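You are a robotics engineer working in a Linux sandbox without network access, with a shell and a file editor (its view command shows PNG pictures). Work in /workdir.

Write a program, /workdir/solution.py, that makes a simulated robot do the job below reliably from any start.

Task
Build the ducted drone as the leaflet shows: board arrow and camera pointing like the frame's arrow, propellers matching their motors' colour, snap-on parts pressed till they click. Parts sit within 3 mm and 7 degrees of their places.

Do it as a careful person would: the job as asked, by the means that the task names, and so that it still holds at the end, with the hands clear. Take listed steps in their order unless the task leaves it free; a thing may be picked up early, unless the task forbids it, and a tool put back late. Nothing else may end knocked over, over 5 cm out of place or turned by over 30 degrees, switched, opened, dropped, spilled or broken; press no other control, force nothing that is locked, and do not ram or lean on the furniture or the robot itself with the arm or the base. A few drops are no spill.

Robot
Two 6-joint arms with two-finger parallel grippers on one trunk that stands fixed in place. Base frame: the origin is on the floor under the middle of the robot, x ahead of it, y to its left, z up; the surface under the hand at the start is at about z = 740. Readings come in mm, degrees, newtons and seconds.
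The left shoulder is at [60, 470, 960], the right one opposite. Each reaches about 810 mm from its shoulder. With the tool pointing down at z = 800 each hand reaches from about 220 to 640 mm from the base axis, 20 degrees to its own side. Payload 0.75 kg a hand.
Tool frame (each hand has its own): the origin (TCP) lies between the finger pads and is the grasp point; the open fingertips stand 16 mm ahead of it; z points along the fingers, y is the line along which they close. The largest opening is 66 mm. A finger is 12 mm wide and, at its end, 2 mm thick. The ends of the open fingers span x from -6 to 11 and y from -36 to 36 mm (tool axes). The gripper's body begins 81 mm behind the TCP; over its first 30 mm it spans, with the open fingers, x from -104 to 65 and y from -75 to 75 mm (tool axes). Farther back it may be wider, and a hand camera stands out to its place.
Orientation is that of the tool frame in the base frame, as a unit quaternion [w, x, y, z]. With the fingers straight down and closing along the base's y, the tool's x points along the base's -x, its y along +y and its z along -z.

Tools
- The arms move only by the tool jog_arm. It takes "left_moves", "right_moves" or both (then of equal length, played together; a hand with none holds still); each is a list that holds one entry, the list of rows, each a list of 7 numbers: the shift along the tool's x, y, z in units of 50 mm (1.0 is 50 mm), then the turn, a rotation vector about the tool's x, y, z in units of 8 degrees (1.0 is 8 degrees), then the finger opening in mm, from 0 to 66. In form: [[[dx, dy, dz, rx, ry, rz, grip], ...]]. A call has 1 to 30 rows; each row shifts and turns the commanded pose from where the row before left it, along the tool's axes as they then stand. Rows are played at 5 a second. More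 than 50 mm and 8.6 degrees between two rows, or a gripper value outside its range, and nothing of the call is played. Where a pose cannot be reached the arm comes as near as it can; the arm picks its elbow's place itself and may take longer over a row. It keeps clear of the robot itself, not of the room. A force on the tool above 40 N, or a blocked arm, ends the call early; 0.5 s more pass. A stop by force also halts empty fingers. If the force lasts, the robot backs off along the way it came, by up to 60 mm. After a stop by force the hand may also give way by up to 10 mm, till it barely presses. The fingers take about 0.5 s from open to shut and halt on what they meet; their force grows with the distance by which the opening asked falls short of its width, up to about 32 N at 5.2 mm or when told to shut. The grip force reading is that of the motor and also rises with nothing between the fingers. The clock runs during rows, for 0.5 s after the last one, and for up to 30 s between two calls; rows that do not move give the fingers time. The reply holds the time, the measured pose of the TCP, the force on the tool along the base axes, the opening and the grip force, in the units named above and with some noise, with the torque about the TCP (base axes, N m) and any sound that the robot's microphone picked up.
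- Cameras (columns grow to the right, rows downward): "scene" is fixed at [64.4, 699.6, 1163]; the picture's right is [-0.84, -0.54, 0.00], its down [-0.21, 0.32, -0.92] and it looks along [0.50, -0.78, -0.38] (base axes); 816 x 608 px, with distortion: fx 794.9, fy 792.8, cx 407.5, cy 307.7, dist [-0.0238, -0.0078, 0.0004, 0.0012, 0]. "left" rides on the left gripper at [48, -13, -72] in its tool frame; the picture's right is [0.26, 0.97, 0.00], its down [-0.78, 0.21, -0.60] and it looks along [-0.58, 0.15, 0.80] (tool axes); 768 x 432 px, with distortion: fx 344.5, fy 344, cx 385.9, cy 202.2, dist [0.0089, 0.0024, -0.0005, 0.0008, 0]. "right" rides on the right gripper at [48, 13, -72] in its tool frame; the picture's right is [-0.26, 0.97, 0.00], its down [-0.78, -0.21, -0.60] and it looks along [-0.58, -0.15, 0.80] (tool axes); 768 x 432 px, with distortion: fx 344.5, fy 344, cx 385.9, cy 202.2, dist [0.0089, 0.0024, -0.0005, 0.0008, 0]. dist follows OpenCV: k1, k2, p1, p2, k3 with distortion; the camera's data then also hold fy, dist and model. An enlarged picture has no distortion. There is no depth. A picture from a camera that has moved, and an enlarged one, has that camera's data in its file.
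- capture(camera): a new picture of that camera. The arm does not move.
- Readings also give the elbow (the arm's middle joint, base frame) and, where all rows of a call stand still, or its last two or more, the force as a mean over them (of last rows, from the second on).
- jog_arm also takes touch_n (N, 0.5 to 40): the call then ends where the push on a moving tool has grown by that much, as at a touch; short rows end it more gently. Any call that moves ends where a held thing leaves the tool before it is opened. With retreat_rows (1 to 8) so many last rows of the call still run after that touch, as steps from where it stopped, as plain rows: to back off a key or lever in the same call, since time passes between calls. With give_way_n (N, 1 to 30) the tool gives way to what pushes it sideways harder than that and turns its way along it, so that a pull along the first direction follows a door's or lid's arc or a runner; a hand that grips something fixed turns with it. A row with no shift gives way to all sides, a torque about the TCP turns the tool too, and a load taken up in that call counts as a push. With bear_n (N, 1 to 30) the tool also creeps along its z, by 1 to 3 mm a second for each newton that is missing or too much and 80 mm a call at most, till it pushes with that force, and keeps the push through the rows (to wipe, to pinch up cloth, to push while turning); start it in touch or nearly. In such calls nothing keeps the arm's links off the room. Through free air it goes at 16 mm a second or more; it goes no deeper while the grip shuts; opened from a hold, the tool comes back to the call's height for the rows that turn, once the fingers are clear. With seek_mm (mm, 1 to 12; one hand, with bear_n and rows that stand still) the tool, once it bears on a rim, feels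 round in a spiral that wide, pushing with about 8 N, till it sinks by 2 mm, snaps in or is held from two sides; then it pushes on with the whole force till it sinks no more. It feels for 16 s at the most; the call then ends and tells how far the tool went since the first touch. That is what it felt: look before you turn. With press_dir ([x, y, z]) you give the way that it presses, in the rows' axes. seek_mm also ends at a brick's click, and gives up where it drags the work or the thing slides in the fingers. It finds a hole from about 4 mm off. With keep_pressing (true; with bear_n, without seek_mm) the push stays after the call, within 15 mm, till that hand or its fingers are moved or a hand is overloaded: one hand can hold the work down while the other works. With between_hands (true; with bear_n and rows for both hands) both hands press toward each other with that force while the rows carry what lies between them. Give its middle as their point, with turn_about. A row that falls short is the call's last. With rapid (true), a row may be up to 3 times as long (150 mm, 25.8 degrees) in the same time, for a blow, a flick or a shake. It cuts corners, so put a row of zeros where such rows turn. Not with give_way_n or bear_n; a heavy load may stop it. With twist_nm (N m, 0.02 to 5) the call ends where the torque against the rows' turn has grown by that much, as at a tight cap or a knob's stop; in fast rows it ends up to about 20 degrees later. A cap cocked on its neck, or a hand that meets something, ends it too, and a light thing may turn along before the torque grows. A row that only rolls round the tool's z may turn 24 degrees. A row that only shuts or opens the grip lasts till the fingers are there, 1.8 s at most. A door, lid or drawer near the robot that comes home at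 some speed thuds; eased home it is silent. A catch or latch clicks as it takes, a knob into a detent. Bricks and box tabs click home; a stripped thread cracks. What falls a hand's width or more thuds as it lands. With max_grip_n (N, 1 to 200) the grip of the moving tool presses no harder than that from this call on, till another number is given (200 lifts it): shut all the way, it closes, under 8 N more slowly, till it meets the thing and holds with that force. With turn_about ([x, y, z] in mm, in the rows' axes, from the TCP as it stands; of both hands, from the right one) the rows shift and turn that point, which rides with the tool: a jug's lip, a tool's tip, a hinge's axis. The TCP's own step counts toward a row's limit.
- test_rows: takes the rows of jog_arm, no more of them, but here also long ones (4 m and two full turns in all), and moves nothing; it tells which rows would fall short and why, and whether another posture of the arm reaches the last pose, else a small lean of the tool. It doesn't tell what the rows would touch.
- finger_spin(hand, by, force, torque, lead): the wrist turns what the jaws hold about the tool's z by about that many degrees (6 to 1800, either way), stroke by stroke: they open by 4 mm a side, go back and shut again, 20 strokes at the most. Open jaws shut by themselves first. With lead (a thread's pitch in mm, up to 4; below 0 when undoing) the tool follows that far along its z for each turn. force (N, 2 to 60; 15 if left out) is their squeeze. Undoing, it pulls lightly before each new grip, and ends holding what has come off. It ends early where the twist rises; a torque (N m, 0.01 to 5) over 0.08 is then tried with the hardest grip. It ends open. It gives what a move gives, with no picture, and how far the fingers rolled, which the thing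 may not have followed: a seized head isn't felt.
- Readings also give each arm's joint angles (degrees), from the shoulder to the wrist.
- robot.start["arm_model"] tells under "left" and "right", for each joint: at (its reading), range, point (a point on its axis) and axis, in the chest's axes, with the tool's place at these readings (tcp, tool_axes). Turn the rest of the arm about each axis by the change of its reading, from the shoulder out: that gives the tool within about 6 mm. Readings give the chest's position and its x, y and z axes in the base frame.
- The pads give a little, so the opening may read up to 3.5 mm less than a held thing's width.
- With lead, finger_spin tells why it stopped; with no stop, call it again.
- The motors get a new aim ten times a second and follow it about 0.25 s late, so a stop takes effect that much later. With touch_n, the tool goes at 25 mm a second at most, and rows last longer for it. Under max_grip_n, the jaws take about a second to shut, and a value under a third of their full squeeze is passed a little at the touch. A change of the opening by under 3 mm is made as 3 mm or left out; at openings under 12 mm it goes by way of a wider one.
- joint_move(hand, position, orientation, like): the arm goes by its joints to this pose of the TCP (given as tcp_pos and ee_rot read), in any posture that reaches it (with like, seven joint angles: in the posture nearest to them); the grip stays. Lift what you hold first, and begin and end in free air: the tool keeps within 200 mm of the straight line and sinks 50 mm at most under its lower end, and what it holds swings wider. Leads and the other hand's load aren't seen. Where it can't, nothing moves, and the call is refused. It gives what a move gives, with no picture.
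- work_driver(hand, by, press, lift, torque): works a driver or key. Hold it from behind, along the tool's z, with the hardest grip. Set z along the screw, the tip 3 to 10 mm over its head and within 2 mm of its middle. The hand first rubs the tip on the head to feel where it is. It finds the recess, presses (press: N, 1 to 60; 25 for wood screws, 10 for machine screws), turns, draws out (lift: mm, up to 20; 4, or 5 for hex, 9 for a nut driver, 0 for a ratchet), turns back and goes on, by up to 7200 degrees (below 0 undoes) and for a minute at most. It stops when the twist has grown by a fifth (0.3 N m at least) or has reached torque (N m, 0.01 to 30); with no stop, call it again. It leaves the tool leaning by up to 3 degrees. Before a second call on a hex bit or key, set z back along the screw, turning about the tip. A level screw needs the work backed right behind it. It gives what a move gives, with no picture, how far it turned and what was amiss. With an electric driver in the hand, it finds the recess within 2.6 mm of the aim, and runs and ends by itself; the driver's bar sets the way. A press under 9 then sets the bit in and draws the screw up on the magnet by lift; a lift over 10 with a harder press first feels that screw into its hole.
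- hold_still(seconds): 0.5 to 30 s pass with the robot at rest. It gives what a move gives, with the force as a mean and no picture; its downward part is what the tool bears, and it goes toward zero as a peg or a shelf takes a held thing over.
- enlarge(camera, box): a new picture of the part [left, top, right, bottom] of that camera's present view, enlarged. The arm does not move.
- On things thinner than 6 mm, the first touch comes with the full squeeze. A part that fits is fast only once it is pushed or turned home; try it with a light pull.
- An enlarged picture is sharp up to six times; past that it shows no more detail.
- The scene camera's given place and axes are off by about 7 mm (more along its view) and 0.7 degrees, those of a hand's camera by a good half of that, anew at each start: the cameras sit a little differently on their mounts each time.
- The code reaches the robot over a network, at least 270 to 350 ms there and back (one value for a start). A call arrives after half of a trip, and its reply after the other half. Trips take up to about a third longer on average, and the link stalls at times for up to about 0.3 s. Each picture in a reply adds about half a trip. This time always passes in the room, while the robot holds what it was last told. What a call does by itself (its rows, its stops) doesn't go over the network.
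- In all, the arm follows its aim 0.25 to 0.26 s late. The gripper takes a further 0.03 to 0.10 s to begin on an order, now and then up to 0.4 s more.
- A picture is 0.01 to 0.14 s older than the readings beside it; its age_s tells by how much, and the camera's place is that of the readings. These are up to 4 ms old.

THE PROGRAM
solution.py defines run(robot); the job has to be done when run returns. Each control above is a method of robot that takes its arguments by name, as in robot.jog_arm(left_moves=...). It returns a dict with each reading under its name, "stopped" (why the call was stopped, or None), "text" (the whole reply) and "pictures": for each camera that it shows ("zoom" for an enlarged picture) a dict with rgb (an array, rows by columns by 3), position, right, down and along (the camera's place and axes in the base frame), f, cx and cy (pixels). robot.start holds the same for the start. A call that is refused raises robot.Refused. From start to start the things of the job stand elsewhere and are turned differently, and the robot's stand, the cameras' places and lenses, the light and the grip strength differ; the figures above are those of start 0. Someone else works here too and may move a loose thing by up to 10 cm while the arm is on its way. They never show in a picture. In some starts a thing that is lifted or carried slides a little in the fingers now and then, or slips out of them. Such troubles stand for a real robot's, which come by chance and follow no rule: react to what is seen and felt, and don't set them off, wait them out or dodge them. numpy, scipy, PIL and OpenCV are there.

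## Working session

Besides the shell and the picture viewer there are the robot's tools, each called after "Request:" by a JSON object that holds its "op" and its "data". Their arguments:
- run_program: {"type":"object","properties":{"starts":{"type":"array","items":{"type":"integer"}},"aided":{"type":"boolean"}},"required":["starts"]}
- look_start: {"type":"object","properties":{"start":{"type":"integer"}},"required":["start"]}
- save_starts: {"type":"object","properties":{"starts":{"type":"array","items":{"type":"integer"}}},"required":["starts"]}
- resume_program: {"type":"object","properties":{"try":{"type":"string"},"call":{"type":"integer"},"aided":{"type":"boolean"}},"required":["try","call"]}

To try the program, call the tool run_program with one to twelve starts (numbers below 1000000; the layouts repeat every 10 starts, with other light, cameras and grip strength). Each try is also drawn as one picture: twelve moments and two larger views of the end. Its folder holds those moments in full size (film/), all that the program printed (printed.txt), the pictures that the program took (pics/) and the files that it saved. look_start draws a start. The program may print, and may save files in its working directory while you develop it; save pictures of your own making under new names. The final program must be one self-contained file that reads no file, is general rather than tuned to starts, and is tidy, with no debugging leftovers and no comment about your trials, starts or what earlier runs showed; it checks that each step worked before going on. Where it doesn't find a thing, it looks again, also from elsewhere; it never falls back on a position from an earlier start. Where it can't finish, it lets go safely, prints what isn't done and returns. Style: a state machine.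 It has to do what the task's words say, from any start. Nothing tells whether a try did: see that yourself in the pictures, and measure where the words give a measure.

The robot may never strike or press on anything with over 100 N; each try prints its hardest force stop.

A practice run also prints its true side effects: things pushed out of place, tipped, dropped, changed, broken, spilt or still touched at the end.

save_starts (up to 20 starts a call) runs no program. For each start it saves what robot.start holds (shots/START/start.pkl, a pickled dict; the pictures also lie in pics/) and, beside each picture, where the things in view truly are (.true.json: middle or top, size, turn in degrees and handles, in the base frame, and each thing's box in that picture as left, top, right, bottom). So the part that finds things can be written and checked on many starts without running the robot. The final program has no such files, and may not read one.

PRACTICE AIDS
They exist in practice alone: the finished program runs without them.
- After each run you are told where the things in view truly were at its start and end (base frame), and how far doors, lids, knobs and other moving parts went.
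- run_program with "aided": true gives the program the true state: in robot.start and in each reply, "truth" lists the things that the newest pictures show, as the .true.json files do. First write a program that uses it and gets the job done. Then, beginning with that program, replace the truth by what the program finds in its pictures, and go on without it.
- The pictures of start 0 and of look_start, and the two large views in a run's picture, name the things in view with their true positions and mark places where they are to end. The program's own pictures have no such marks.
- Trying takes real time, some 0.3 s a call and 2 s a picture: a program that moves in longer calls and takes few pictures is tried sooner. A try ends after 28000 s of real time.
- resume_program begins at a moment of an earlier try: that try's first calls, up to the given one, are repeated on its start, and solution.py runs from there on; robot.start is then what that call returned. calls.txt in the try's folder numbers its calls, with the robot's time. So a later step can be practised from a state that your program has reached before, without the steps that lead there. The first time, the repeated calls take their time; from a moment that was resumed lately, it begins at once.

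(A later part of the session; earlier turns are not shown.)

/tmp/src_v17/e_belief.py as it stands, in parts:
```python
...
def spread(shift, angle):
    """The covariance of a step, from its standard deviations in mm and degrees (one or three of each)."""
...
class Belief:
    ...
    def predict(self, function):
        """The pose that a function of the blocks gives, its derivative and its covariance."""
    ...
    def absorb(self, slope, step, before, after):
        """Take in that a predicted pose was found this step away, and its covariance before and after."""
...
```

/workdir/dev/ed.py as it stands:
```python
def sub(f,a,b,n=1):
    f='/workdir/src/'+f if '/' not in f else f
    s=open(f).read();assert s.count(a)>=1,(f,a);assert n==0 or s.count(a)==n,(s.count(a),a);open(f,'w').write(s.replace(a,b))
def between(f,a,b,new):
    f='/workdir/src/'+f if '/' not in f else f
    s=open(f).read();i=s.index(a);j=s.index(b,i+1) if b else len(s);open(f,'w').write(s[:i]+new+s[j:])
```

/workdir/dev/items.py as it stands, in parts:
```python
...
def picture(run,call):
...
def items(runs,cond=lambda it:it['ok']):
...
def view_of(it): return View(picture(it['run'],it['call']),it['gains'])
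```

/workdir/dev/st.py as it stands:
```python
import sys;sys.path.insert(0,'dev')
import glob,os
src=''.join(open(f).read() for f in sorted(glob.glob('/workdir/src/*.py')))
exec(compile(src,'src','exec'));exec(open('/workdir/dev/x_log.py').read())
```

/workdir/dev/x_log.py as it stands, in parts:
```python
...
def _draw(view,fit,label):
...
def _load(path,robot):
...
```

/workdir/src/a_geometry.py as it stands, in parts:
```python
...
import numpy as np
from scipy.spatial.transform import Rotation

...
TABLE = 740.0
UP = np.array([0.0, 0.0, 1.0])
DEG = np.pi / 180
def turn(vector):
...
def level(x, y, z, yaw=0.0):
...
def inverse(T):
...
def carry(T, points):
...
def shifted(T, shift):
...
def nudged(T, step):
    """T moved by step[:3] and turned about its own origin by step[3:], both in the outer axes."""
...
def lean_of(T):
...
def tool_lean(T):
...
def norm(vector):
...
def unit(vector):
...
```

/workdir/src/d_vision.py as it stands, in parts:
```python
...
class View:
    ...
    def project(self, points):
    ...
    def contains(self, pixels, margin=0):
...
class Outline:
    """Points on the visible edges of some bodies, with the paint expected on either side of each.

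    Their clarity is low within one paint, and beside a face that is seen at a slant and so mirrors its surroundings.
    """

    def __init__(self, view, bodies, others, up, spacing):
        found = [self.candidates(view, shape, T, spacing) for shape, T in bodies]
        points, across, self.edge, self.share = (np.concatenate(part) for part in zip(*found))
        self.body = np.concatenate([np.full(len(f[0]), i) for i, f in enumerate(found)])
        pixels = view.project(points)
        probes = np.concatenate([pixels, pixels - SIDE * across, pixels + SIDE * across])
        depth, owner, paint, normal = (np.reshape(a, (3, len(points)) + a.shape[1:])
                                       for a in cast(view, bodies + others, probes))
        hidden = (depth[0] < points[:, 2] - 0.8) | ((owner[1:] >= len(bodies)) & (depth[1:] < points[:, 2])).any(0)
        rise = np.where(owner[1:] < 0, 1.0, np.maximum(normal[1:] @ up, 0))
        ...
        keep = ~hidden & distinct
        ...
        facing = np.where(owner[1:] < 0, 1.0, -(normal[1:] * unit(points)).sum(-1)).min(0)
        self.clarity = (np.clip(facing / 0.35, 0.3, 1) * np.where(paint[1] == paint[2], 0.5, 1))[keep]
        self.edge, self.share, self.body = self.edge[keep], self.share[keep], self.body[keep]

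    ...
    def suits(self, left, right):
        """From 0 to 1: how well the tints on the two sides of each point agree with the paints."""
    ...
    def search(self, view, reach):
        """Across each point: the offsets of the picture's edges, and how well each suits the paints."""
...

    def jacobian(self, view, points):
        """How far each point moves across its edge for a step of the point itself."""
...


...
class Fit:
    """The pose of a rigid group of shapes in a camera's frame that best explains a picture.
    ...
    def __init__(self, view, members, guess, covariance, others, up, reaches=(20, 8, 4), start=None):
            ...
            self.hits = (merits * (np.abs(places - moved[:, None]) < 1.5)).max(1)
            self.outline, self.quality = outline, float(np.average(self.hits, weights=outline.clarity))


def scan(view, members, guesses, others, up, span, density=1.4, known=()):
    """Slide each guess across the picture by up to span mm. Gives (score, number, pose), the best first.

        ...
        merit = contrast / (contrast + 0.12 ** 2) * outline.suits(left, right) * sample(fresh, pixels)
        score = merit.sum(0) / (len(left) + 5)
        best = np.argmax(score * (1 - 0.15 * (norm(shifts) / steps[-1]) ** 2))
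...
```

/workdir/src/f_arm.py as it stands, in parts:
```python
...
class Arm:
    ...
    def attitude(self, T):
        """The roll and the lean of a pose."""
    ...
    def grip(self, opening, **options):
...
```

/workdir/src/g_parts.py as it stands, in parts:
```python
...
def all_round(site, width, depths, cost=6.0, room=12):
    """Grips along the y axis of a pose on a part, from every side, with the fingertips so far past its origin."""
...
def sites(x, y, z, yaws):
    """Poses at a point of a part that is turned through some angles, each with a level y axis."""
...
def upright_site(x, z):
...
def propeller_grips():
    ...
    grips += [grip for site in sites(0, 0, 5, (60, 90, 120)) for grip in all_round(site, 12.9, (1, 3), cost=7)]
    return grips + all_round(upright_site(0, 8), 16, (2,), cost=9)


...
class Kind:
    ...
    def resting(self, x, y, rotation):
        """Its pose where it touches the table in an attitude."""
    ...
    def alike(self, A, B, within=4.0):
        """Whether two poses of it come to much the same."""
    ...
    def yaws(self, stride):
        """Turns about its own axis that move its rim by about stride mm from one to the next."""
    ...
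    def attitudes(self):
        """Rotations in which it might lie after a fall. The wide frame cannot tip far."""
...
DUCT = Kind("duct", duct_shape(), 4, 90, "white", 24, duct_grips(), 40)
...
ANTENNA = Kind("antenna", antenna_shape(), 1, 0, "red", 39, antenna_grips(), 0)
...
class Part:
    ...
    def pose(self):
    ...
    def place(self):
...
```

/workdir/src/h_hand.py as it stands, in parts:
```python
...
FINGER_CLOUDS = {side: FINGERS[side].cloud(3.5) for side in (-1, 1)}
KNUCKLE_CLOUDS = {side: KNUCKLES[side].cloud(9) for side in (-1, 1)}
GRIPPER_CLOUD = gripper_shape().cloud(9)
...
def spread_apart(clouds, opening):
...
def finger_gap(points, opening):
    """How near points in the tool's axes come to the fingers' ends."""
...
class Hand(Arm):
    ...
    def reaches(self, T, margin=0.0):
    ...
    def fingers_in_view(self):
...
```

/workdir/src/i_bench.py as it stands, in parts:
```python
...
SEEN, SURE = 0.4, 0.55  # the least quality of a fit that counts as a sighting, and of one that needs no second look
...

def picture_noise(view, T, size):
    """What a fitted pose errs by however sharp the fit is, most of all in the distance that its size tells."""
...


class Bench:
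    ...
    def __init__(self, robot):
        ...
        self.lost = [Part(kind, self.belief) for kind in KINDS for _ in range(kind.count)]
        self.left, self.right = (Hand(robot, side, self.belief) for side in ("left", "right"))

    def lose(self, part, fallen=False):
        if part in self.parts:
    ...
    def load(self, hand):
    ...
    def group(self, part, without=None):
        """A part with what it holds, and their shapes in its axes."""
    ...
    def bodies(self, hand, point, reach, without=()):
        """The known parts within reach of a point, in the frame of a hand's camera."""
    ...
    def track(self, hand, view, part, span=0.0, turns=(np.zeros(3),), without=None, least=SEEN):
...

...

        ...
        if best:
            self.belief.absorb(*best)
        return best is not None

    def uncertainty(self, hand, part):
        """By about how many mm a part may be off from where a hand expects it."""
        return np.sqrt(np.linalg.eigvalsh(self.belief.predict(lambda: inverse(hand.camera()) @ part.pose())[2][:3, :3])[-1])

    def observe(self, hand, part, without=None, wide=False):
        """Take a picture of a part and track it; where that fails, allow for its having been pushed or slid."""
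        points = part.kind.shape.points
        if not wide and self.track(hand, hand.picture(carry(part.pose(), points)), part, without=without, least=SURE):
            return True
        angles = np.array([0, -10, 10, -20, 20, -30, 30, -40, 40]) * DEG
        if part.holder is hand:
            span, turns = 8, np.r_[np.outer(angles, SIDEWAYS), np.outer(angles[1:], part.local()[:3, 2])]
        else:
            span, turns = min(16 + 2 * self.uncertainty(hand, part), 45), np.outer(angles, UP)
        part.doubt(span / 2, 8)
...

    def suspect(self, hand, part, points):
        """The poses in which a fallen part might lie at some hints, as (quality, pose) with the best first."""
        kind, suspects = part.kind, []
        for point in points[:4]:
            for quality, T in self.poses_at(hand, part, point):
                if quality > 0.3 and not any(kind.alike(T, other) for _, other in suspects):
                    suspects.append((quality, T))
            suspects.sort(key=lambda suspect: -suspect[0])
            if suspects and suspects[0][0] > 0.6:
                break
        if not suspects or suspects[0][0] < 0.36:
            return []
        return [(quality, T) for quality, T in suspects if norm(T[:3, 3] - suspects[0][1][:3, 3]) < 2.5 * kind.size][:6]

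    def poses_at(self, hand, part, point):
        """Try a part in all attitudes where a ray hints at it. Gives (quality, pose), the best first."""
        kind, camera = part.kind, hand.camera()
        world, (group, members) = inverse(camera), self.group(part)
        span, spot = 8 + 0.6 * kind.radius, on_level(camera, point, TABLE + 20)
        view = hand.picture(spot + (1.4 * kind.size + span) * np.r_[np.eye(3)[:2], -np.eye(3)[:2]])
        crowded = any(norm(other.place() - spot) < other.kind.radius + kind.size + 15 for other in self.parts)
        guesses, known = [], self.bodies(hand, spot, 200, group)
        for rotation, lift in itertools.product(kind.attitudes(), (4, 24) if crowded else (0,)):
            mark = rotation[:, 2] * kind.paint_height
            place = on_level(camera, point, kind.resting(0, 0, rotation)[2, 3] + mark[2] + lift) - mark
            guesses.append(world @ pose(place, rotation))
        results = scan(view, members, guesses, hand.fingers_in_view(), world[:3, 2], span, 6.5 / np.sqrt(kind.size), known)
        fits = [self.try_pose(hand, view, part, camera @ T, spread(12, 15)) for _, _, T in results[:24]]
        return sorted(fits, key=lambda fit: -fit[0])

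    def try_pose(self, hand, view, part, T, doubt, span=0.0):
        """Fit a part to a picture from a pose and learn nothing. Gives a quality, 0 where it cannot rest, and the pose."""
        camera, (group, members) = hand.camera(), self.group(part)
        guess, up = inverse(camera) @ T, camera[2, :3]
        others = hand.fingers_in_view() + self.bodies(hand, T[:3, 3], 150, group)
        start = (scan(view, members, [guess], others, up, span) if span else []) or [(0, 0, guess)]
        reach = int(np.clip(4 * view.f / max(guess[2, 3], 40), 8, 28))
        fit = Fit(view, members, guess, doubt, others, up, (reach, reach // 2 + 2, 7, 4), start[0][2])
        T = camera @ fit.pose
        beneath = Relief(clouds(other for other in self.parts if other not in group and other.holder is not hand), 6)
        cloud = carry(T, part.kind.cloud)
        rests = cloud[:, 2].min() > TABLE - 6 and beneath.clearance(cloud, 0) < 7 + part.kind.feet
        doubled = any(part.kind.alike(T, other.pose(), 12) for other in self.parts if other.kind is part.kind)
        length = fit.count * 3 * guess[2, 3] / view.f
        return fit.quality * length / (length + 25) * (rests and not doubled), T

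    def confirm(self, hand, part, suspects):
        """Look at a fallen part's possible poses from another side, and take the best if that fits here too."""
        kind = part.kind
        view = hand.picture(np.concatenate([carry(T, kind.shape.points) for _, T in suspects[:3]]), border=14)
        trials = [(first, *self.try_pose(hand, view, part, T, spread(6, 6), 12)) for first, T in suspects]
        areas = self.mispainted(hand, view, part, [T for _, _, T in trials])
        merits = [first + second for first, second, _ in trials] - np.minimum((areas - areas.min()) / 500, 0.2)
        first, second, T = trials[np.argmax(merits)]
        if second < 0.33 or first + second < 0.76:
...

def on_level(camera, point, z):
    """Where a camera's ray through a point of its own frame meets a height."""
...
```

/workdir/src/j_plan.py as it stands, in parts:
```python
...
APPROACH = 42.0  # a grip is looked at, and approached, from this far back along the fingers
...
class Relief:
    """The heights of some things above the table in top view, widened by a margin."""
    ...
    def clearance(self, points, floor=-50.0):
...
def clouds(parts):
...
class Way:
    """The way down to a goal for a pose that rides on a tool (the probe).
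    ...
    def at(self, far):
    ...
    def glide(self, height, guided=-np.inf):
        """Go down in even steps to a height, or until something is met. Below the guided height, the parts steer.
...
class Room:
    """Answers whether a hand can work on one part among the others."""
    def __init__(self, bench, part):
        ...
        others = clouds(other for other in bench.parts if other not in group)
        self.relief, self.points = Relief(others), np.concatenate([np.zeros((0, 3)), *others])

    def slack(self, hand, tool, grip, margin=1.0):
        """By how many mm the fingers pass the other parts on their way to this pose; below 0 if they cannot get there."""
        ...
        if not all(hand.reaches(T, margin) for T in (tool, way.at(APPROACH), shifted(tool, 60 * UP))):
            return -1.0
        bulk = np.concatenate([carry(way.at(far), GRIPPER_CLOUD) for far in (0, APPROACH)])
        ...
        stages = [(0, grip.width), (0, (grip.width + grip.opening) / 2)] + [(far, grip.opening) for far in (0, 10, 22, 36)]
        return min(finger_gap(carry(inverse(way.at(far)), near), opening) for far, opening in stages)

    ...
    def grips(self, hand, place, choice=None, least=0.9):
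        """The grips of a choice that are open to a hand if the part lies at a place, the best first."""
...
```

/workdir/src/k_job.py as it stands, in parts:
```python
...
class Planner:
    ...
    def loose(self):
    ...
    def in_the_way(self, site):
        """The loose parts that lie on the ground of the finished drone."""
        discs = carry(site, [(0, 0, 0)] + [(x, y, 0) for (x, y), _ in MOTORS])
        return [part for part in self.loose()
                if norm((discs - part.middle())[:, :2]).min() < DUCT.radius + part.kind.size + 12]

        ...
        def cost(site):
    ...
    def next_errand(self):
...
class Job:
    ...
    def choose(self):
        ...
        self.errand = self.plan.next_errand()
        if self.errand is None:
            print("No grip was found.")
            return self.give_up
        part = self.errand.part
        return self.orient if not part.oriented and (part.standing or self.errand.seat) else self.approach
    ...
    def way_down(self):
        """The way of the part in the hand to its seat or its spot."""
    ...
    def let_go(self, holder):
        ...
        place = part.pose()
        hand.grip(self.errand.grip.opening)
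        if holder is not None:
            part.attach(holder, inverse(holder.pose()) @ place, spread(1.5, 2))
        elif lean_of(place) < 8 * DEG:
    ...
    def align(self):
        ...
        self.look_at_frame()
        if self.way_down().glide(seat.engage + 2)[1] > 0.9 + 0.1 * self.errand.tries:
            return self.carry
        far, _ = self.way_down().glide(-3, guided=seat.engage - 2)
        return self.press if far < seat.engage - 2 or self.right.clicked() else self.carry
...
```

View /tmp/a.png

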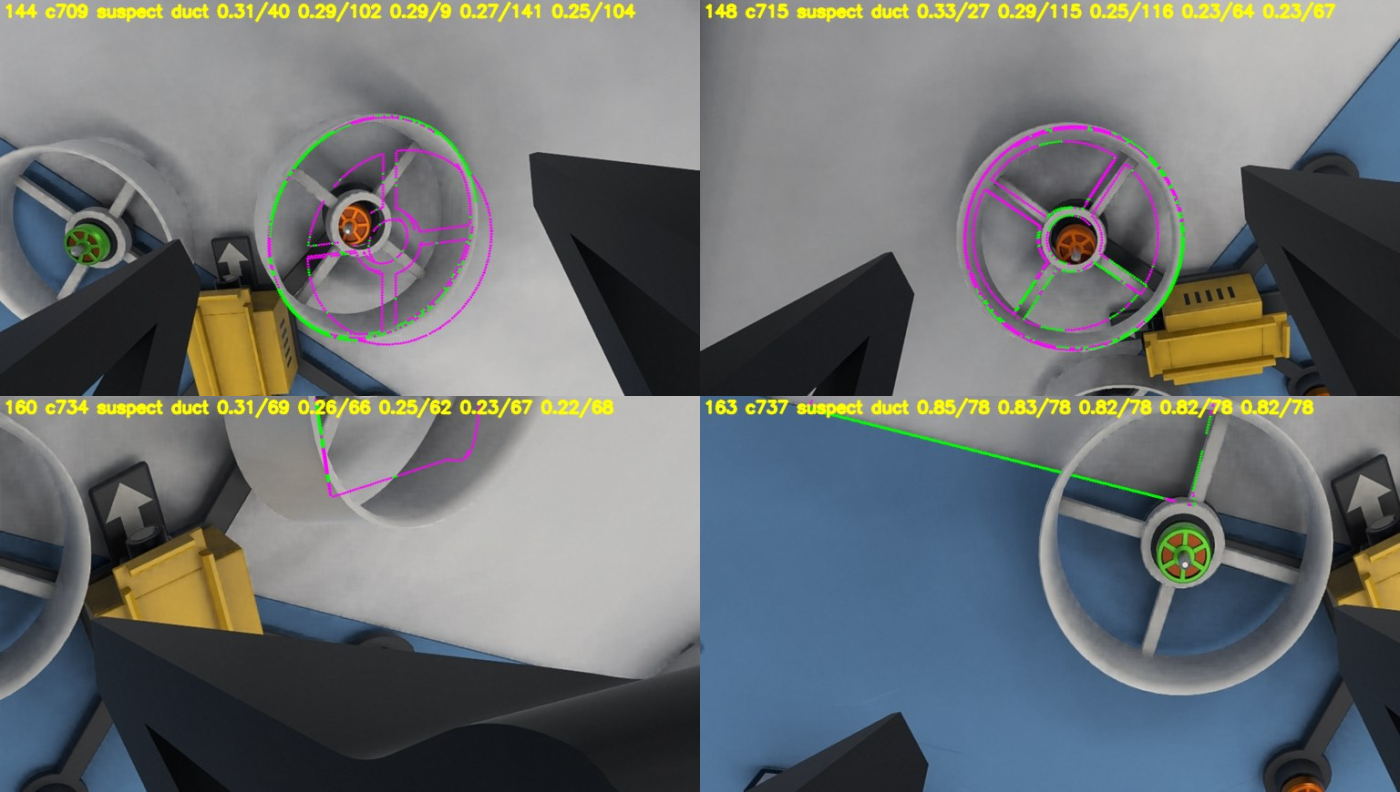

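```bash
cd /workdir; grep -n "Setback\|^APPROACH\|HUNT ->\|seated" runs/019_start5/log.txt | awk -F: '$1>270 && $1<710' | sed 's/ t=[^ ]* cpu=[^ ]*//; s/ cost.* -> / /' | cut -c1-115 | head -30; sed -n 707,724p runs/019_start5/log.txt | cut -c1-230
```

```text
276:  HUNT -> at [ 574. -267.  753.] lean 0 | truth [579.0, -259.0, 753.0] tilt 0
279:APPROACH c531 right duct at [ 574.24 -266.82] roll 27 lean 0 seat
301:   seated duct True [   0.18    0.1     0.24   -0.16   -0.01 -179.41]
303:APPROACH c598 right duct at [ 449.53 -350.8 ] roll 12 lean 0 seat
312:Setback: the arm was stopped: INJECTED: the held thing left the tool
320:  HUNT -> at [ 339. -191.  771.] lean 26 | truth [342.0, -186.0, 770.0] tilt 26
323:APPROACH c632 right duct at [ 344.81 -190.26] roll -39 lean 18 (array([ 380., -360.]), 0) TUMBLED 26 w 1.6 slac
337:APPROACH c673 right duct at [ 379.83 -361.31] roll 9 lean 0 seat
349:Setback: the arm was stopped: INJECTED: the held thing left the tool
379:  HUNT -> rejected
388:  HUNT -> rejected
409:  HUNT -> rejected
417:  HUNT -> rejected
432:  HUNT -> at [ 765. -278.  788.] lean 59 | truth [409.0, -250.0, 760.0] tilt 0
435:APPROACH c792 left duct at [397.49  51.56] roll 17 lean 0 (array([320.,   0.]), 0)
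449:APPROACH c834 right duct at [319.28   0.61] roll -41 lean 0 seat
474:Setback: the arm was stopped: stopped in row 2 (right hand): the force on the tool passed its limit at 40 N (th
484:APPROACH c938 right duct at [ 405.27 -374.08] roll -29 lean 0 seat
503:Setback: the duct is not seen in the hand
513:APPROACH c1018 right duct at [ 405.14 -374.59] roll -26 lean 0 seat
548:APPROACH c1115 right duct at [ 403.81 -370.95] roll -27 lean 0 seat
620:Setback: the duct is not seen in the hand
630:APPROACH c1335 right duct at [ 404.42 -372.01] roll -27 lean 0 seat
707:APPROACH c1540 right duct at [ 413.3  -370.25] roll -22 lean 0 seat
APPROACH c1540 t=2836.2 cpu=641 right duct at [ 413.3  -370.25] roll -22 lean 0 cost 0.0 q [ 16.  28. 116.   0.  37. -22.] -> seat
  [307 c1543 r duct table ok 0.89/0.69/0.68] n=1237 span=16.883523871611168 step [-0.37 -0.04 -0.07] [-0.01  0.02  0.07] sd [0.06 0.04 0.11] m=0
GRASP c1543 t=2842.8 cpu=641 
   glide to 26.0 c1544: 35.5(-0.6,0.2) 32.9(-1.1,0.6) 30.9(0.0,0.6) 29.5(0.4,-0.5) 27.4(0.3,-0.2) 25.9(0.0,0.1) ang [-0.22  0.21 -0.12]
  [308 c1550 r duct table ok 0.85] n=1391 span=0.0 step [-0.08 -0.17 -0.14] [0.02 0.   0.01] sd [0.05 0.03 0.09] m=1
   glide to 12.0 c1550: 25.7(0.5,0.0) 23.8(-0.4,0.1) 22.3(-0.0,-0.2) 19.5(0.2,-0.8) 18.1(-0.4,-0.7) 16.3(-0.6,-0.4) 13.4(-0.4,-0.1) 12.3(-0.1,0.1) ang [-0.43  0.26 -0.16]
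   glide to 0.0 c1557: 12.3(-0.1,0.1) 10.2(0.2,0.3) 7.5(-0.0,0.4) 5.7(-0.2,0.4) 4.5(0.2,0.6) 1.6(0.2,0.2) 0.4(-0.1,0.1) ang [-0.21  0.22 -0.3 ]
CARRY c1564 t=2872.2 cpu=642 
  [309 c1568 r duct hand ok 0.64] n=1174 span=0.0 step [0.23 0.23 0.33] [-0.26  0.52 -0.29] sd [0.06 0.04 0.09] m=0 held [-0.34  0.03 -0.28 -0.12  0.57  0.29]
ALIGN c1568 t=2881.2 cpu=642 
  [310 c1569 r frame table ok 0.72] n=2077 span=0.0 step [1.04 0.7  0.06] [ 0.   -0.09 -0.23] sd [0.14 0.09 0.21] m=6
   glide to 30.0 c1570: 41.6(-0.8,-0.4) 40.8(-1.4,-0.4) 39.2(0.2,-0.1) 37.5(0.8,0.2) 35.6(0.4,0.5) 34.4(0.2,0.4) 32.3(0.2,0.4) 29.0(-0.3,-0.0) ang [-0.28  0.26  0.04]
  [311 c1578 r duct hand ok 0.66] n=1186 span=0.0 step [0.01 0.01 0.02] [ 0.04 -0.05 -0.02] sd [0.06 0.04 0.09] m=0 held [-0.36  0.03 -0.27 -0.11  0.52  0.31]
  [312 c1579 r frame table ok 0.74] n=1484 span=0.0 step [ 0.21  0.24 -0.03] [-0.02  0.03 -0.11] sd [0.12 0.07 0.15] m=1
   glide to 19.0 c1579: 28.8(0.6,-0.0) 27.2(-0.4,-0.1) 26.3(-0.2,-0.3) 25.9(-0.5,-0.4) 25.9(-0.7,-0.3) 25.7(-0.9,-0.3) ang [-0.63  0.45 -0.05]
  !c1602 stopped in row 2 (right hand): the force on the tool passed its limit at 40 N (the readings are from after the stop); the commanded pose is now the measured one ['stopped in row 2 (right hand): the force on the tool passe
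Setback: the arm was stopped: stopped in row 2 (right hand): the force on the tool passed its limit at 40 N (the readings are from after the stop); the commanded pose is now the measured one
RECOVER c1602 t=2926.0 cpu=642 
```

```bash
cd /workdir; cat > /tmp/e4.py <<'E'
import sys;sys.path.insert(0,'dev')
from ed import *
sub('d_vision.py','''        self.clarity = (np.clip(facing / 0.35, 0.3, 1) * np.where(paint[1] == paint[2], 0.5, 1))[keep]
''','''        crowd = cKDTree(self.pixels).query_ball_point(self.pixels, 0.8 * spacing, return_length=True)
        self.clarity = (np.clip(facing / 0.35, 0.3, 1) * np.where(paint[1] == paint[2], 0.5, 1))[keep] / crowd
''')
sub('d_vision.py','''    Their clarity is low within one paint, and beside a face that is seen at a slant and so mirrors its surroundings.
''','''    Their clarity is low where edges crowd, within one paint, and beside a slanting face that mirrors its surroundings.
''')
sub('a_geometry.py','from scipy.spatial.transform','from scipy.spatial import cKDTree\nfrom scipy.spatial.transform')
sub('d_vision.py','''            self.outline, self.quality = outline, float(np.average(self.hits, weights=outline.clarity))
''','''            self.outline, self.quality = outline, outline.agreement(self.hits)
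''')
sub('d_vision.py','''    def jacobian(self, view, points):''','''    def agreement(self, hits):
        """The share of the points that were found, and that of the edges of the weakest direction."""
        angles = np.arange(6) * np.pi / 6
        weights = self.clarity[:, None] * (self.across @ [np.cos(angles), np.sin(angles)]) ** 2
        shares = hits @ weights / (weights.sum(0) + 0.5)
        return float(np.sqrt(shares.mean() * shares.min()))

    def jacobian(self, view, points):''')
sub('d_vision.py','score = merit.sum(0) / (len(left) + 5)','score = outline.clarity @ merit / (outline.clarity.sum() + 3)')
between('i_bench.py','    def poses_at(','    def confirm','''    def poses_at(self, hand, part, point):
        """Try a part in all attitudes where a ray hints at it, then vary the best. Gives (quality, pose), the best first."""
        kind, camera = part.kind, hand.camera()
        world, (group, members) = inverse(camera), self.group(part)
        span, spot = 8 + 0.6 * kind.radius, on_level(camera, point, TABLE + 20)
        view = hand.picture(spot + (1.4 * kind.size + span) * np.r_[np.eye(3)[:2], -np.eye(3)[:2]])
        known, random = self.bodies(hand, spot, 200, group), np.random.default_rng(0)

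        def tried(poses, span, density, count):
            results = scan(view, members, [world @ T for T in poses], hand.fingers_in_view(), world[:3, 2], span, density, known)
            return [self.try_pose(hand, view, part, camera @ T, spread(12, 15)) for _, _, T in results[:count]]

        def placed(rotation, lift):
            mark = rotation[:, 2] * kind.paint_height
            return pose(on_level(camera, point, kind.resting(0, 0, rotation)[2, 3] + mark[2] + lift) - mark, rotation)

        def varied(T):
            step = np.r_[unit(T[:3, 3] - camera[:3, 3]) * random.normal(0, 7), random.normal(0, 9 * DEG, 3)]
            return nudged(T @ level(0, 0, 0, random.uniform(-45, 45) * DEG * (kind is DUCT)), step)

        crowded = any(norm(other.place() - spot) < other.kind.radius + kind.size + 15 for other in self.parts)
        fits = tried([placed(turn(UP * yaw), 0) for yaw in kind.yaws(6)], span, 1.4, 3)
        fits += tried([placed(rotation, lift) for rotation in kind.attitudes() for lift in ((6, 28) if crowded else (0,))],
                      span, 6.5 / np.sqrt(kind.size), 24)
        for _ in range(3):
            fits = distinct(kind, fits)
            if fits and 0.15 < fits[0][0] < 0.7:
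                fits += [fit for _, T in fits[:3] for fit in tried([varied(T) for _ in range(40)], 9, 1.4, 3)]
        return distinct(kind, fits)

    def try_pose(self, hand, view, part, T, doubt, span=0.0):
        """Fit a part to a picture from a pose and learn nothing. Gives a quality, 0 where it cannot rest, and the pose."""
        camera, (group, members) = hand.camera(), self.group(part)
        guess, up = inverse(camera) @ T, camera[2, :3]
        others = hand.fingers_in_view() + self.bodies(hand, T[:3, 3], 150, group)
        start = (scan(view, members, [guess], others, up, span) if span else []) or [(0, 0, guess)]
        reach = int(np.clip(4 * view.f / max(guess[2, 3], 40), 8, 28))
        fit = Fit(view, members, guess, doubt, others, up, (reach, reach // 2 + 2, 7, 4), start[0][2])
        T = camera @ fit.pose
        beneath = Relief(clouds(other for other in self.parts if other not in group and other.holder is not hand), 6)
        cloud = carry(T, part.kind.cloud)
        rests = cloud[:, 2].min() > TABLE - 6 and beneath.clearance(cloud, 0) < 7 + part.kind.feet
        doubled = any(part.kind.alike(T, other.pose(), 12) for other in self.parts if other.kind is part.kind)
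        if not fit.quality or not rests or doubled:
            return 0.0, T
        length = fit.outline.clarity.sum() * 3 * guess[2, 3] / view.f
        in_view = view.contains(view.project(carry(fit.pose, part.kind.cloud[::20]))).mean()
        return fit.quality * length / (length + 0.6 * part.kind.size) * min(in_view / 0.7, 1), T

''')
between('i_bench.py','    def suspect(','    def poses_at','''    def suspect(self, hand, part, points):
        """The poses in which a fallen part might lie at some hints, as (quality, pose) with the best first."""
        fits = []
        for point in points[:4]:
            fits = distinct(part.kind, fits + self.poses_at(hand, part, point))
            if fits and fits[0][0] > SURE:
                break
        if not fits or fits[0][0] < 0.34:
            return []
        return [(quality, T) for quality, T in fits if quality > 0.28 and norm(T[:3, 3] - fits[0][1][:3, 3]) < 70][:6]

''')
sub('i_bench.py','''def picture_noise(''','''def distinct(kind, fits):
    """Some fits, given as (quality, pose), with the best first and without those that are much like a better one."""
    kept = []
    for quality, T in sorted(fits, key=lambda fit: -fit[0]):
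        if quality > 0 and not any(kind.alike(T, other) for _, other in kept):
            kept.append((quality, T))
    return kept


def picture_noise(''')
sub('g_parts.py','''    return grips + all_round(upright_site(0, 8), 16, (2,), cost=9)''','''    blades = [level(0, y, 4.2, np.pi / 2) for y in (-29, -20, 20, 29)]
    grips += [grip for site in blades for grip in all_round(site, 11.6, (3.5,), cost=11, room=9)]
    return grips + all_round(upright_site(0, 8), 16, (2,), cost=9)''')
E
python3 /tmp/e4.py; cat > dev/hunt.py <<'E'
# replays the first picture(s) of saved hunts: hunt.py run:call[:index] ...
import sys,re,time;sys.path.insert(0,'dev')
from items import picture
exec(open('dev/st.py').read())
class Fake:
    def enlarge(s,**k): return dict(pictures=dict(zoom=picture(s.run,s.call)),text='')
ims=[]
for a in sys.argv[1:]:
    run,call,*idx=a.split(':');call=int(call);F=Fake();F.run=run
    for i in map(int,idx or [0]):
        J=_load(f'runs/{run}/state_{call}_suspect.pkl',F);pts=pickle.load(open(f'runs/{run}/arg_{call}_suspect.pkl','rb'))
        line=next(l for l in open(f'runs/{run}/log.txt') if re.search(rf' c{call+1+i} suspect',l));name=re.search(r'suspect (\D+) \d',line).group(1)
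        part=next(p for p in J.bench.lost if p.kind.name==name);F.call=call+1+i;t0=time.process_time();_LOG['trials']=[]
        fits=J.bench.poses_at(J.active,part,pts[i])
        print(a,i,name,' '.join(f'{q:.2f}/{lean_of(T)/DEG:.0f}' for q,T in fits[:4]),carry(fits[0][1],part.kind.middle).round() if fits else '',f'cpu {time.process_time()-t0:.0f}','| was',re.search(r'\d\.\d\d/\d+',line).group(0),line.split('|')[1].split('cpu')[0],flush=True)
        q,T,fit,view=max(_LOG['trials'],key=lambda t:t[0]);ims.append(cv2.resize(_draw(view,fit,f'{a} {i} {q:.2f}'),(512,288)))
while len(ims)%3: ims.append(ims[0]*0)
cv2.imwrite('/tmp/h%s.png'%os.environ.get('K',''),np.vstack([np.hstack(ims[i:i+3]) for i in range(0,len(ims),3)]))
E
(K=1 python3 dev/hunt.py 019_start7:670:1 019_start7:677:1:3 019_start7:1661:1 019_start7:1669:1 019_start7:1677:1 019_start7:1685 > /tmp/o1 2>&1 & K=2 python3 dev/hunt.py 019_start5:708 019_start5:714 019_start5:721 019_start5:733:3 019_start5:629 019_start3:1159 019_start7:227:1 > /tmp/o2 2>&1; wait); cat /tmp/o1 /tmp/o2
```

```text
019_start7:670:1 1 duct 0.52/0 0.34/4 0.21/45 0.21/19 [333. -17. 752.] cpu 13 | was 0.34/4  truth [333.0, -17.0, 753.0] tilt 0 
019_start7:677:1:3 1 duct 0.57/0 0.27/2 0.20/136 0.19/110 [332. -18. 753.] cpu 13 | was 0.32/2  truth [333.0, -17.0, 753.0] tilt 0 
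019_start7:677:1:3 3 duct 0.28/69 0.27/61 0.25/64 0.25/68 [349. -77. 782.] cpu 18 | was 0.64/60  truth [333.0, -17.0, 753.0] tilt 0 
019_start7:1661:1 1 battery 0.70/95 0.64/92 0.49/87 0.38/70 [ 447. -185.  780.] cpu 11 | was 0.42/117  truth [446.0, -184.0, 783.0] tilt 93 
019_start7:1669:1 1 battery 0.59/94 0.37/83 0.36/80 0.35/89 [ 444. -186.  783.] cpu 11 | was 0.54/146  truth [446.0, -184.0, 783.0] tilt 93 
019_start7:1677:1 1 battery 0.36/114 0.36/111 0.35/111 0.35/117 [ 463. -195.  781.] cpu 12 | was 0.48/106  truth [446.0, -184.0, 783.0] tilt 93 
019_start7:1685 0 battery 0.61/94 0.35/96 0.26/102 0.22/131 [ 446. -182.  779.] cpu 9 | was 0.45/127  truth [446.0, -184.0, 783.0] tilt 93 
019_start5:708 0 duct 0.58/26 0.38/19 0.30/12 0.29/8 [ 325. -162.  771.] cpu 21 | was 0.31/40  truth [327.0, -157.0, 771.0] tilt 26 
019_start5:714 0 duct 0.62/26 0.43/147 0.39/33 0.38/150 [ 325. -161.  771.] cpu 20 | was 0.33/27  truth [327.0, -157.0, 771.0] tilt 26 
019_start5:721 0 duct 0.30/156 0.20/47 0.20/43 0.20/43 [ 324. -159.  765.] cpu 19 | was 0.24/43  truth [327.0, -157.0, 771.0] tilt 26 
019_start5:733:3 3 duct 0.35/78 0.34/78 0.33/78 0.31/78 [ 367. -305.  807.] cpu 12 | was 0.85/78  truth [409.0, -250.0, 760.0] tilt 0 
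019_start5:629 0 duct 0.66/25 0.39/150 0.32/154 0.31/34 [ 339. -191.  771.] cpu 21 | was 0.67/25  truth [342.0, -186.0, 770.0] tilt 26 
019_start3:1159 0 green propeller 0.66/151 0.63/30 0.51/20 0.50/127 [425. -79. 756.] cpu 9 | was 0.68/151  truth [422.0, -80.0, 756.0] tilt 150 
019_start7:227:1 1 flight board 0.65/180 0.64/180 0.64/180 0.63/180 [ 501. -394.  747.] cpu 11 | was 0.66/180  truth [504.0, -392.0, 746.0] tilt 180 
```

```bash
cd /workdir; cat > /tmp/t3.py <<'E'
import sys;sys.path.insert(0,'dev')
from items import *
import collections
runs=[os.path.basename(r) for r in sorted(glob.glob('runs/018*')+glob.glob('runs/019_start[237]'))]
R=collections.defaultdict(list)
for it in items(runs,lambda it:True):
    if it['kind'] in('frame',) and it['n']%5: continue
    v=view_of(it)
    f=Fit(v,it['members'],it['guess'],it['cov'],it['others'],it['up'],(4,),it['pose'])
    if f.count>=40: R[it['kind'][-9:],it['where'] if it['ok'] else 'FAIL'].append((f.quality,it['q'],it['run'][2:]+':%d'%it['n']))
for k in sorted(R):
    v=sorted(R[k]);q=[a[0] for a in v];print(k,len(v),np.percentile(q,[0,10,50,90,100]),v[-1 if k[1]=='FAIL' else 0][2])
E
python3 /tmp/t3.py &
cat > /tmp/t5.py <<'E'
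exec(open('dev/st.py').read())
J=_load('runs/019_start3/state_1162.pkl',None)
e=J.plan.next_errand();print(e and (e.part.kind.name,e.grip.width,e.grip.cost,e.hand.attitude(e.part.pose()@e.grip.tool)[0]/DEG,tool_lean(e.part.pose()@e.grip.tool)/DEG,lean_of(e.spot)/DEG,Room(J.bench,e.part).slack(e.hand,e.part.pose()@e.grip.tool,e.grip)))
for st in ('019_start2/state_1691','019_start2/state_1739','019_start7/state_1881'):
    J=_load(f'runs/{st}.pkl',None);p=next(p for p in J.bench.parts if p.kind is ANTENNA);room=Room(J.bench,p);T=p.pose();print(st,T[:3,3],T[:3,2])
    for h in (J.left,J.right):
        G=sorted(((room.cost(h,T,g),i) for i,g in enumerate(ANTENNA.grips)))
        for c,i in G[:40:5]:
            if c==np.inf: break
            g=ANTENNA.grips[i];t=T@g.tool;way=Way(h,t,np.eye(4),-t[:3,2]);bulk=carry(t,GRIPPER_CLOUD)
            print(h.side,f'{c:.1f} w{g.width} lean {tool_lean(t)/DEG:.0f} later {tool_lean(inverse(g.held))/DEG:.0f}',room.suits(g),f'{room.slack(h,t,g):.1f}',[h.reaches(x,1) for x in (t,way.at(APPROACH),shifted(t,60*UP))],f'bulk {room.relief.clearance(bulk,2):.0f} kn {room.relief.clearance(carry(t,spread_apart(KNUCKLE_CLOUDS,g.opening)),0):.0f} tip {carry(t,spread_apart(FINGER_CLOUDS,g.opening))[:,2].min()-TABLE:.1f}')
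E
python3 /tmp/t5.py > /tmp/o1; wait; cat /tmp/o1
```

```text
('antenna', 'FAIL') 22 [0.05 0.07 0.11 0.16 0.3 ] 8_start15:215
('antenna', 'hand') 23 [0.6  0.63 0.67 0.84 0.87] 9_start2:253
('antenna', 'on') 12 [0.83 0.84 0.86 0.88 0.9 ] 8_start14:229
('antenna', 'table') 79 [0.7  0.75 0.88 0.92 0.94] 8_start16:216
('battery', 'hand') 15 [0.49 0.57 0.61 0.67 0.71] 9_start2:235
('battery', 'on') 12 [0.45 0.46 0.53 0.62 0.71] 8_start16:210
('battery', 'table') 47 [0.48 0.69 0.82 0.91 0.95] 9_start2:64
('canopy', 'FAIL') 4 [0.27 0.33 0.48 0.52 0.54] 9_start2:83
('canopy', 'hand') 18 [0.5  0.53 0.55 0.6  0.61] 8_start16:92
('canopy', 'on') 13 [0.56 0.58 0.64 0.72 0.76] 8_start16:224
('canopy', 'table') 76 [0.53 0.61 0.69 0.75 0.83] 9_start2:75
('duct', 'FAIL') 56 [0.03 0.04 0.1  0.15 0.53] 9_start7:146
('duct', 'hand') 86 [0.45 0.52 0.61 0.68 0.77] 9_start3:124
('duct', 'on') 52 [0.49 0.55 0.74 0.81 0.84] 8_start16:226
('duct', 'table') 223 [0.23 0.56 0.73 0.84 0.9 ] 9_start7:130
('frame', 'FAIL') 1 [0.19 0.19 0.19 0.19 0.19] 9_start2:240
('frame', 'hand') 1 [0.77 0.77 0.77 0.77 0.77] 9_start7:55
('frame', 'table') 65 [0.58 0.63 0.7  0.75 0.81] 8_start16:110
('ght board', 'FAIL') 20 [0.03 0.05 0.08 0.16 0.3 ] 8_start15:21
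('ght board', 'hand') 22 [0.65 0.7  0.74 0.76 0.77] 9_start7:71
('ght board', 'on') 7 [0.76 0.77 0.78 0.79 0.81] 8_start16:86
('ght board', 'table') 50 [0.51 0.58 0.77 0.86 0.91] 9_start7:67
('propeller', 'FAIL') 26 [0.02 0.02 0.11 0.2  0.51] 9_start2:208
('propeller', 'hand') 85 [0.48 0.57 0.66 0.74 0.8 ] 9_start2:182
('propeller', 'on') 51 [0.57 0.64 0.73 0.78 0.83] 8_start16:230
('propeller', 'table') 209 [0.55 0.65 0.75 0.86 0.92] 9_start2:175
None
019_start2/state_1691 [419.83 103.21 743.39] [0.47 0.88 0.06]
left 9.2 w16 lean 45 later 42 True -1.0 [True, True, True] bulk 7 kn 20 tip -3.3
left 9.6 w16 lean 49 later 38 True -1.0 [True, True, True] bulk -8 kn 12 tip -3.6
left 10.0 w16 lean 53 later 38 True -1.0 [True, True, True] bulk -9 kn 0 tip -9.1
left 10.9 w16 lean 53 later 38 True -1.0 [True, True, True] bulk -15 kn -2 tip -9.1
left 14.8 w16 lean 42 later 45 True -1.0 [True, True, True] bulk 12 kn 20 tip -1.6
left 15.0 w16 lean 49 later 38 True -1.0 [True, True, True] bulk -8 kn 14 tip -1.7
left 15.2 w16 lean 50 later 38 True -1.0 [True, True, True] bulk -10 kn 10 tip -3.1
left 15.3 w16 lean 47 later 45 True -1.0 [True, True, True] bulk 3 kn 9 tip -6.5
right 42.6 w14 lean 34 later 120 True -1.0 [True, True, True] bulk 25 kn 27 tip -3.3
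right 43.8 w14 lean 39 later 120 True -1.0 [True, True, True] bulk 18 kn 17 tip -5.3
right 46.7 w14 lean 39 later 120 True -1.0 [True, True, True] bulk 23 kn 14 tip -5.3
right 48.3 w14 lean 47 later 120 True -1.0 [True, True, True] bulk 6 kn 2 tip -8.3
right 49.2 w14 lean 47 later 128 True -1.0 [True, True, True] bulk 1 kn 8 tip -8.1
right 51.4 w14 lean 42 later 128 True -1.0 [True, True, True] bulk 10 kn 15 tip -4.5
right 52.3 w14 lean 47 later 128 True -1.0 [True, True, True] bulk -4 kn 6 tip -7.5
right 53.1 w16 lean 52 later 135 True -1.0 [True, False, True] bulk -6 kn 7 tip -4.4
019_start2/state_1739 [419.37 102.77 743.39] [0.7  0.71 0.06]
left 9.2 w16 lean 45 later 42 True -1.0 [True, True, True] bulk 3 kn 15 tip -3.6
left 9.5 w16 lean 49 later 38 True -1.0 [True, False, True] bulk -2 kn 14 tip -4.5
left 10.4 w16 lean 48 later 42 True -1.0 [True, True, True] bulk -1 kn 7 tip -7.9
left 14.7 w16 lean 42 later 45 True -1.0 [True, True, True] bulk 12 kn 22 tip -2.3
left 14.9 w16 lean 34 later 52 True -1.0 [True, True, True] bulk 32 kn 24 tip -1.7
left 15.1 w16 lean 35 later 52 True -1.0 [True, True, True] bulk 25 kn 27 tip -2.1
left 15.2 w16 lean 42 later 45 True -1.0 [True, True, True] bulk 14 kn 24 tip -0.6
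left 15.4 w16 lean 35 later 52 True -1.0 [True, True, True] bulk 32 kn 25 tip -0.4
right 38.7 w14 lean 34 later 112 True -1.0 [True, True, True] bulk 26 kn 18 tip -7.1
right 43.1 w14 lean 34 later 120 True -1.0 [True, True, True] bulk 25 kn 27 tip -2.3
right 45.5 w14 lean 49 later 120 True -1.0 [True, True, True] bulk 3 kn 2 tip -10.1
right 46.2 w14 lean 40 later 120 True -1.0 [True, True, False] bulk 23 kn 13 tip -6.9
right 48.0 w14 lean 49 later 120 True -1.0 [True, True, True] bulk 4 kn 0 tip -9.5
right 48.9 w16 lean 42 later 128 True -1.0 [True, True, True] bulk 12 kn 18 tip -2.1
right 51.0 w14 lean 42 later 128 True -1.0 [True, True, True] bulk 9 kn 16 tip -4.1
right 52.5 w16 lean 49 later 135 True -1.0 [True, True, True] bulk 1 kn 18 tip -1.0
019_start7/state_1881 [433.85 104.33 743.63] [0.7  0.71 0.06]
left 9.2 w16 lean 45 later 42 True -1.0 [True, True, True] bulk 3 kn 15 tip -3.4
left 9.8 w16 lean 48 later 42 True -1.0 [True, True, True] bulk -1 kn 5 tip -7.2
left 14.6 w16 lean 49 later 38 True -1.0 [True, True, True] bulk -8 kn 13 tip -1.9
left 14.9 w16 lean 42 later 45 True -1.0 [True, True, True] bulk 14 kn 20 tip -0.2
left 15.1 w16 lean 35 later 52 True -1.0 [True, True, True] bulk 25 kn 27 tip -1.9
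left 15.2 w16 lean 42 later 45 True -1.0 [True, True, True] bulk 14 kn 24 tip -0.4
left 15.6 w16 lean 46 later 45 True -1.0 [True, True, True] bulk 9 kn 11 tip -3.7
left 15.8 w16 lean 52 later 38 True -1.0 [True, True, True] bulk -7 kn 5 tip -5.7
right 42.7 w14 lean 34 later 120 True -1.0 [True, True, True] bulk 24 kn 25 tip -3.8
right 45.9 w14 lean 34 later 120 True -1.0 [True, True, True] bulk 31 kn 24 tip -1.9
right 48.5 w14 lean 49 later 120 True -1.0 [True, True, True] bulk 5 kn 2 tip -8.0
right 50.9 w14 lean 42 later 128 True -1.0 [True, False, True] bulk 10 kn 17 tip -3.9
right 52.0 w14 lean 46 later 128 True -1.0 [True, True, True] bulk 6 kn 9 tip -5.6
right 57.0 w14 lean 49 later 135 True -1.0 [True, True, True] bulk -10 kn 11 tip -3.9
```

```bash
cd /workdir; cat > /tmp/e5.py <<'E'
import sys;sys.path.insert(0,'dev')
from ed import *
open('src/e_belief.py','a').write('''
    def pin_height(self, function, height, doubt):
        """Take in that a predicted pose is at a height, give or take some mm."""
        T, slope, before = self.predict(function)
        gain = self.covariance @ slope[2] / (before[2, 2] + doubt ** 2)
        self.mean += gain * (height - T[2, 3])
        self.covariance -= np.outer(gain, slope[2] @ self.covariance)
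''')
sub('i_bench.py','''            self.belief.absorb(*best)
        return best is not None
''','''            self.belief.absorb(*best)
            if part.holder is None and not part.standing:
                self.settle(part)
        return best is not None

    def beneath(self, part):
        """The relief of the other parts that a part may rest on."""
        return Relief(clouds(other for other in self.parts if other.holder in (None, self.frame_of(other))
                             and other not in self.group(part)[0]), 6)

    def settle(self, part):
        """A tumbled part does not reach into the table, and touches it unless it lies on another."""
        cloud = carry(part.pose(), part.kind.cloud)
        lowest, height = pose(part.kind.cloud[cloud[:, 2].argmin()]), TABLE + part.kind.feet
        if cloud[:, 2].min() < height or self.beneath(part).clearance(cloud) > 4:
            self.belief.pin_height(lambda: part.pose() @ lowest, height, 0.4)
''')
sub('i_bench.py','''        return Relief(clouds(other for other in self.parts if other.holder in (None, self.frame_of(other))
                             and other not in self.group(part)[0]), 6)
''','''        free = self.load(self.left) + self.load(self.right) + self.group(part)[0]
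        return Relief(clouds(other for other in self.parts if other not in free), 6)
''')
sub('i_bench.py','''        beneath = Relief(clouds(other for other in self.parts if other not in group and other.holder is not hand), 6)
''','')
sub('i_bench.py','TABLE - 6 and beneath.clearance','TABLE - 8 and self.beneath(part).clearance')
E
python3 /tmp/e5.py; cat > /tmp/t5.py <<'E'
exec(open('dev/st.py').read())
import collections
J=_load('runs/019_start3/state_1162.pkl',None)
p=next(p for p in J.plan.loose() if not p.standing);room=Room(J.bench,p);T=p.pose();h=J.right;print(T[:3,3],T[:3,2],T[:3,1]);C=collections.Counter();best=[]
for g in p.kind.grips:
    c=room.cost(h,T,g)
    if c==np.inf: continue
    if not room.suits(g): C['self',g.width]+=1;continue
    s=room.slack(h,T@g.tool,g);best.append((round(s,1),g.width,round(tool_lean(T@g.tool)/DEG),g.opening));C['neg' if s==-1 else 'gap',g.width]+=1
print(C,sorted(best)[::-1][:8])
E
python3 /tmp/t5.py; cp runs/019_start3/v185.jpg /tmp/a.jpg
```

```text
[420.71 -78.4  762.96] [ 0.49  0.08 -0.87] [-0.86 -0.1  -0.5 ]
Counter({('self', 12.9): 359, ('gap', 12.9): 127, ('gap', 11.6): 45, ('neg', 11.6): 22, ('neg', 12.9): 8}) [(np.float64(-0.2), 12.9, 30, 24.9), (np.float64(-0.4), 12.9, 23, 24.9), (np.float64(-0.8), 11.6, 8, 20.6), (np.float64(-0.9), 11.6, 8, 20.6), (np.float64(-0.9), 11.6, 7, 20.6), (np.float64(-0.9), 11.6, 7, 20.6), (np.float64(-0.9), 11.6, 1, 20.6), (np.float64(-0.9), 11.6, 1, 20.6)]
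```

View /tmp/a.jpg

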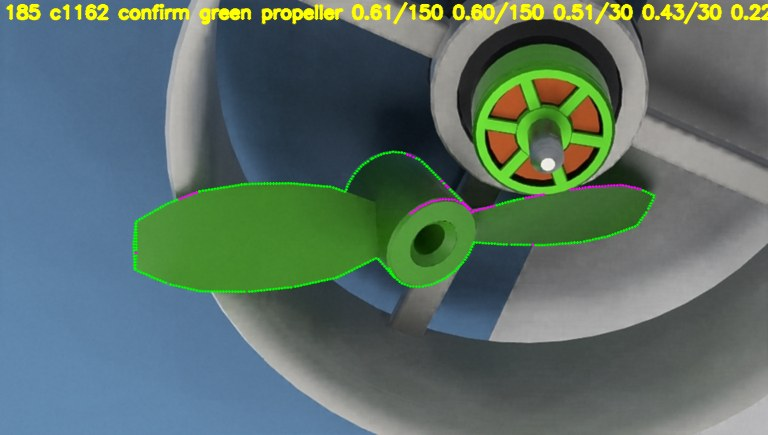

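```bash
cd /workdir; cat > /tmp/e6.py <<'E'
import sys;sys.path.insert(0,'dev')
from ed import *
sub('g_parts.py','''    blades = [level(0, y, 4.2, np.pi / 2) for y in (-29, -20, 20, 29)]
    grips += [grip for site in blades for grip in all_round(site, 11.6, (3.5,), cost=11, room=9)]
''','''    for y, width in ((15, 10.8), (22, 11.8), (29, 11.4), (34, 9.4)):
        grips += [grip for site in sites(0, y, 4.2, (0, 180)) for grip in
                  all_round(site @ level(0, 0, 0, np.pi / 2), width, (3.5,), cost=11, room=8)]
''')
sub('j_plan.py','''        self.relief, self.points = Relief(others), np.concatenate([np.zeros((0, 3)), *others])
''','''        self.relief, self.points = Relief(others), np.concatenate([np.zeros((0, 3)), *others])
        self.squeeze = bench.squeeze
''')
sub('j_plan.py','            return -1.0','            return -np.inf',2)
sub('j_plan.py','''        return min(finger_gap(carry(inverse(way.at(far)), near), opening) for far, opening in stages)''','''        return self.squeeze + min(finger_gap(carry(inverse(way.at(far)), near), opening) for far, opening in stages)''')
sub('i_bench.py','''for side in ("left", "right"))
''','''for side in ("left", "right"))
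        self.squeeze = 0  # by so many mm the fingers may push other parts aside, where there is no other way
''')
sub('k_job.py','''        if self.errand is None:
            print("No grip was found.")
            return self.give_up
''','''        if self.errand is None:
            self.bench.squeeze += 1
            return self.choose if self.bench.squeeze <= 4 else self.give_up
''')
sub('k_job.py','''        hand.grip(self.errand.grip.opening)
''','''        hand.grip(self.errand.grip.opening)
        self.bench.squeeze = 0
''')
sub('k_job.py','''        """The loose parts that lie on the ground of the finished drone."""''','''        """The loose parts that have tumbled, or that stand on the ground of the finished drone."""''')
sub('k_job.py','''        return [part for part in self.loose()
                if norm(''','''        return [part for part in self.loose() if not part.standing
                or norm(''')
sub('k_job.py','''        if self.way_down().glide(seat.engage + 2)[1] > 0.9 + 0.1 * self.errand.tries:
            return self.carry
''','''        far, aside = self.way_down().glide(seat.engage + 2)
        if far > seat.engage + 4 or aside > 0.9 + 0.1 * self.errand.tries:
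            return self.carry
''')
E
python3 /tmp/e6.py; cat > /tmp/t5.py <<'E'
exec(open('dev/st.py').read())
def show(e): print(e and (e.hand.side,e.part.kind.name,e.grip.width,e.grip.cost,round(e.hand.attitude(e.part.pose()@e.grip.tool)[0]/DEG),round(tool_lean(e.part.pose()@e.grip.tool)/DEG),e.spot is not None and round(lean_of(e.spot)/DEG),Room(J.bench,e.part).slack(e.hand,e.part.pose()@e.grip.tool,e.grip)))
for st in ('019_start3/state_1162','019_start2/state_1646','019_start2/state_1691','019_start2/state_1739','019_start7/state_1845','019_start7/state_1881','019_start2/state_265'):
    J=_load(f'runs/{st}.pkl',None);J.bench.squeeze=0
    for p in J.plan.loose():
        if not p.standing: a=p.place()[2];J.bench.settle(p);print(st,round(p.place()[2]-a,1),end=' ')
    show(J.plan.next_errand())
E
python3 /tmp/t5.py
```

```text
019_start3/state_1162 0.1 None
019_start2/state_1646 2.8 ('left', 'antenna', 16, 5.3, -5, 28, 8, np.float64(99.0))
019_start2/state_1691 3.4 ('left', 'antenna', 16, 5.3, 80, 42, 0, np.float64(99.0))
019_start2/state_1739 3.3 ('left', 'antenna', 16, 5.3, -82, 42, 0, np.float64(99.0))
019_start7/state_1845 2.6 ('left', 'antenna', 14, 7.7, 48, 13, 37, np.float64(99.0))
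019_start7/state_1881 3.1 ('left', 'antenna', 16, 5.3, -81, 42, 0, np.float64(99.0))
019_start2/state_265 0.2 ('right', 'canopy', 54.3, 7.4, -85, 48, 60, np.float64(14.07498524763745))
```

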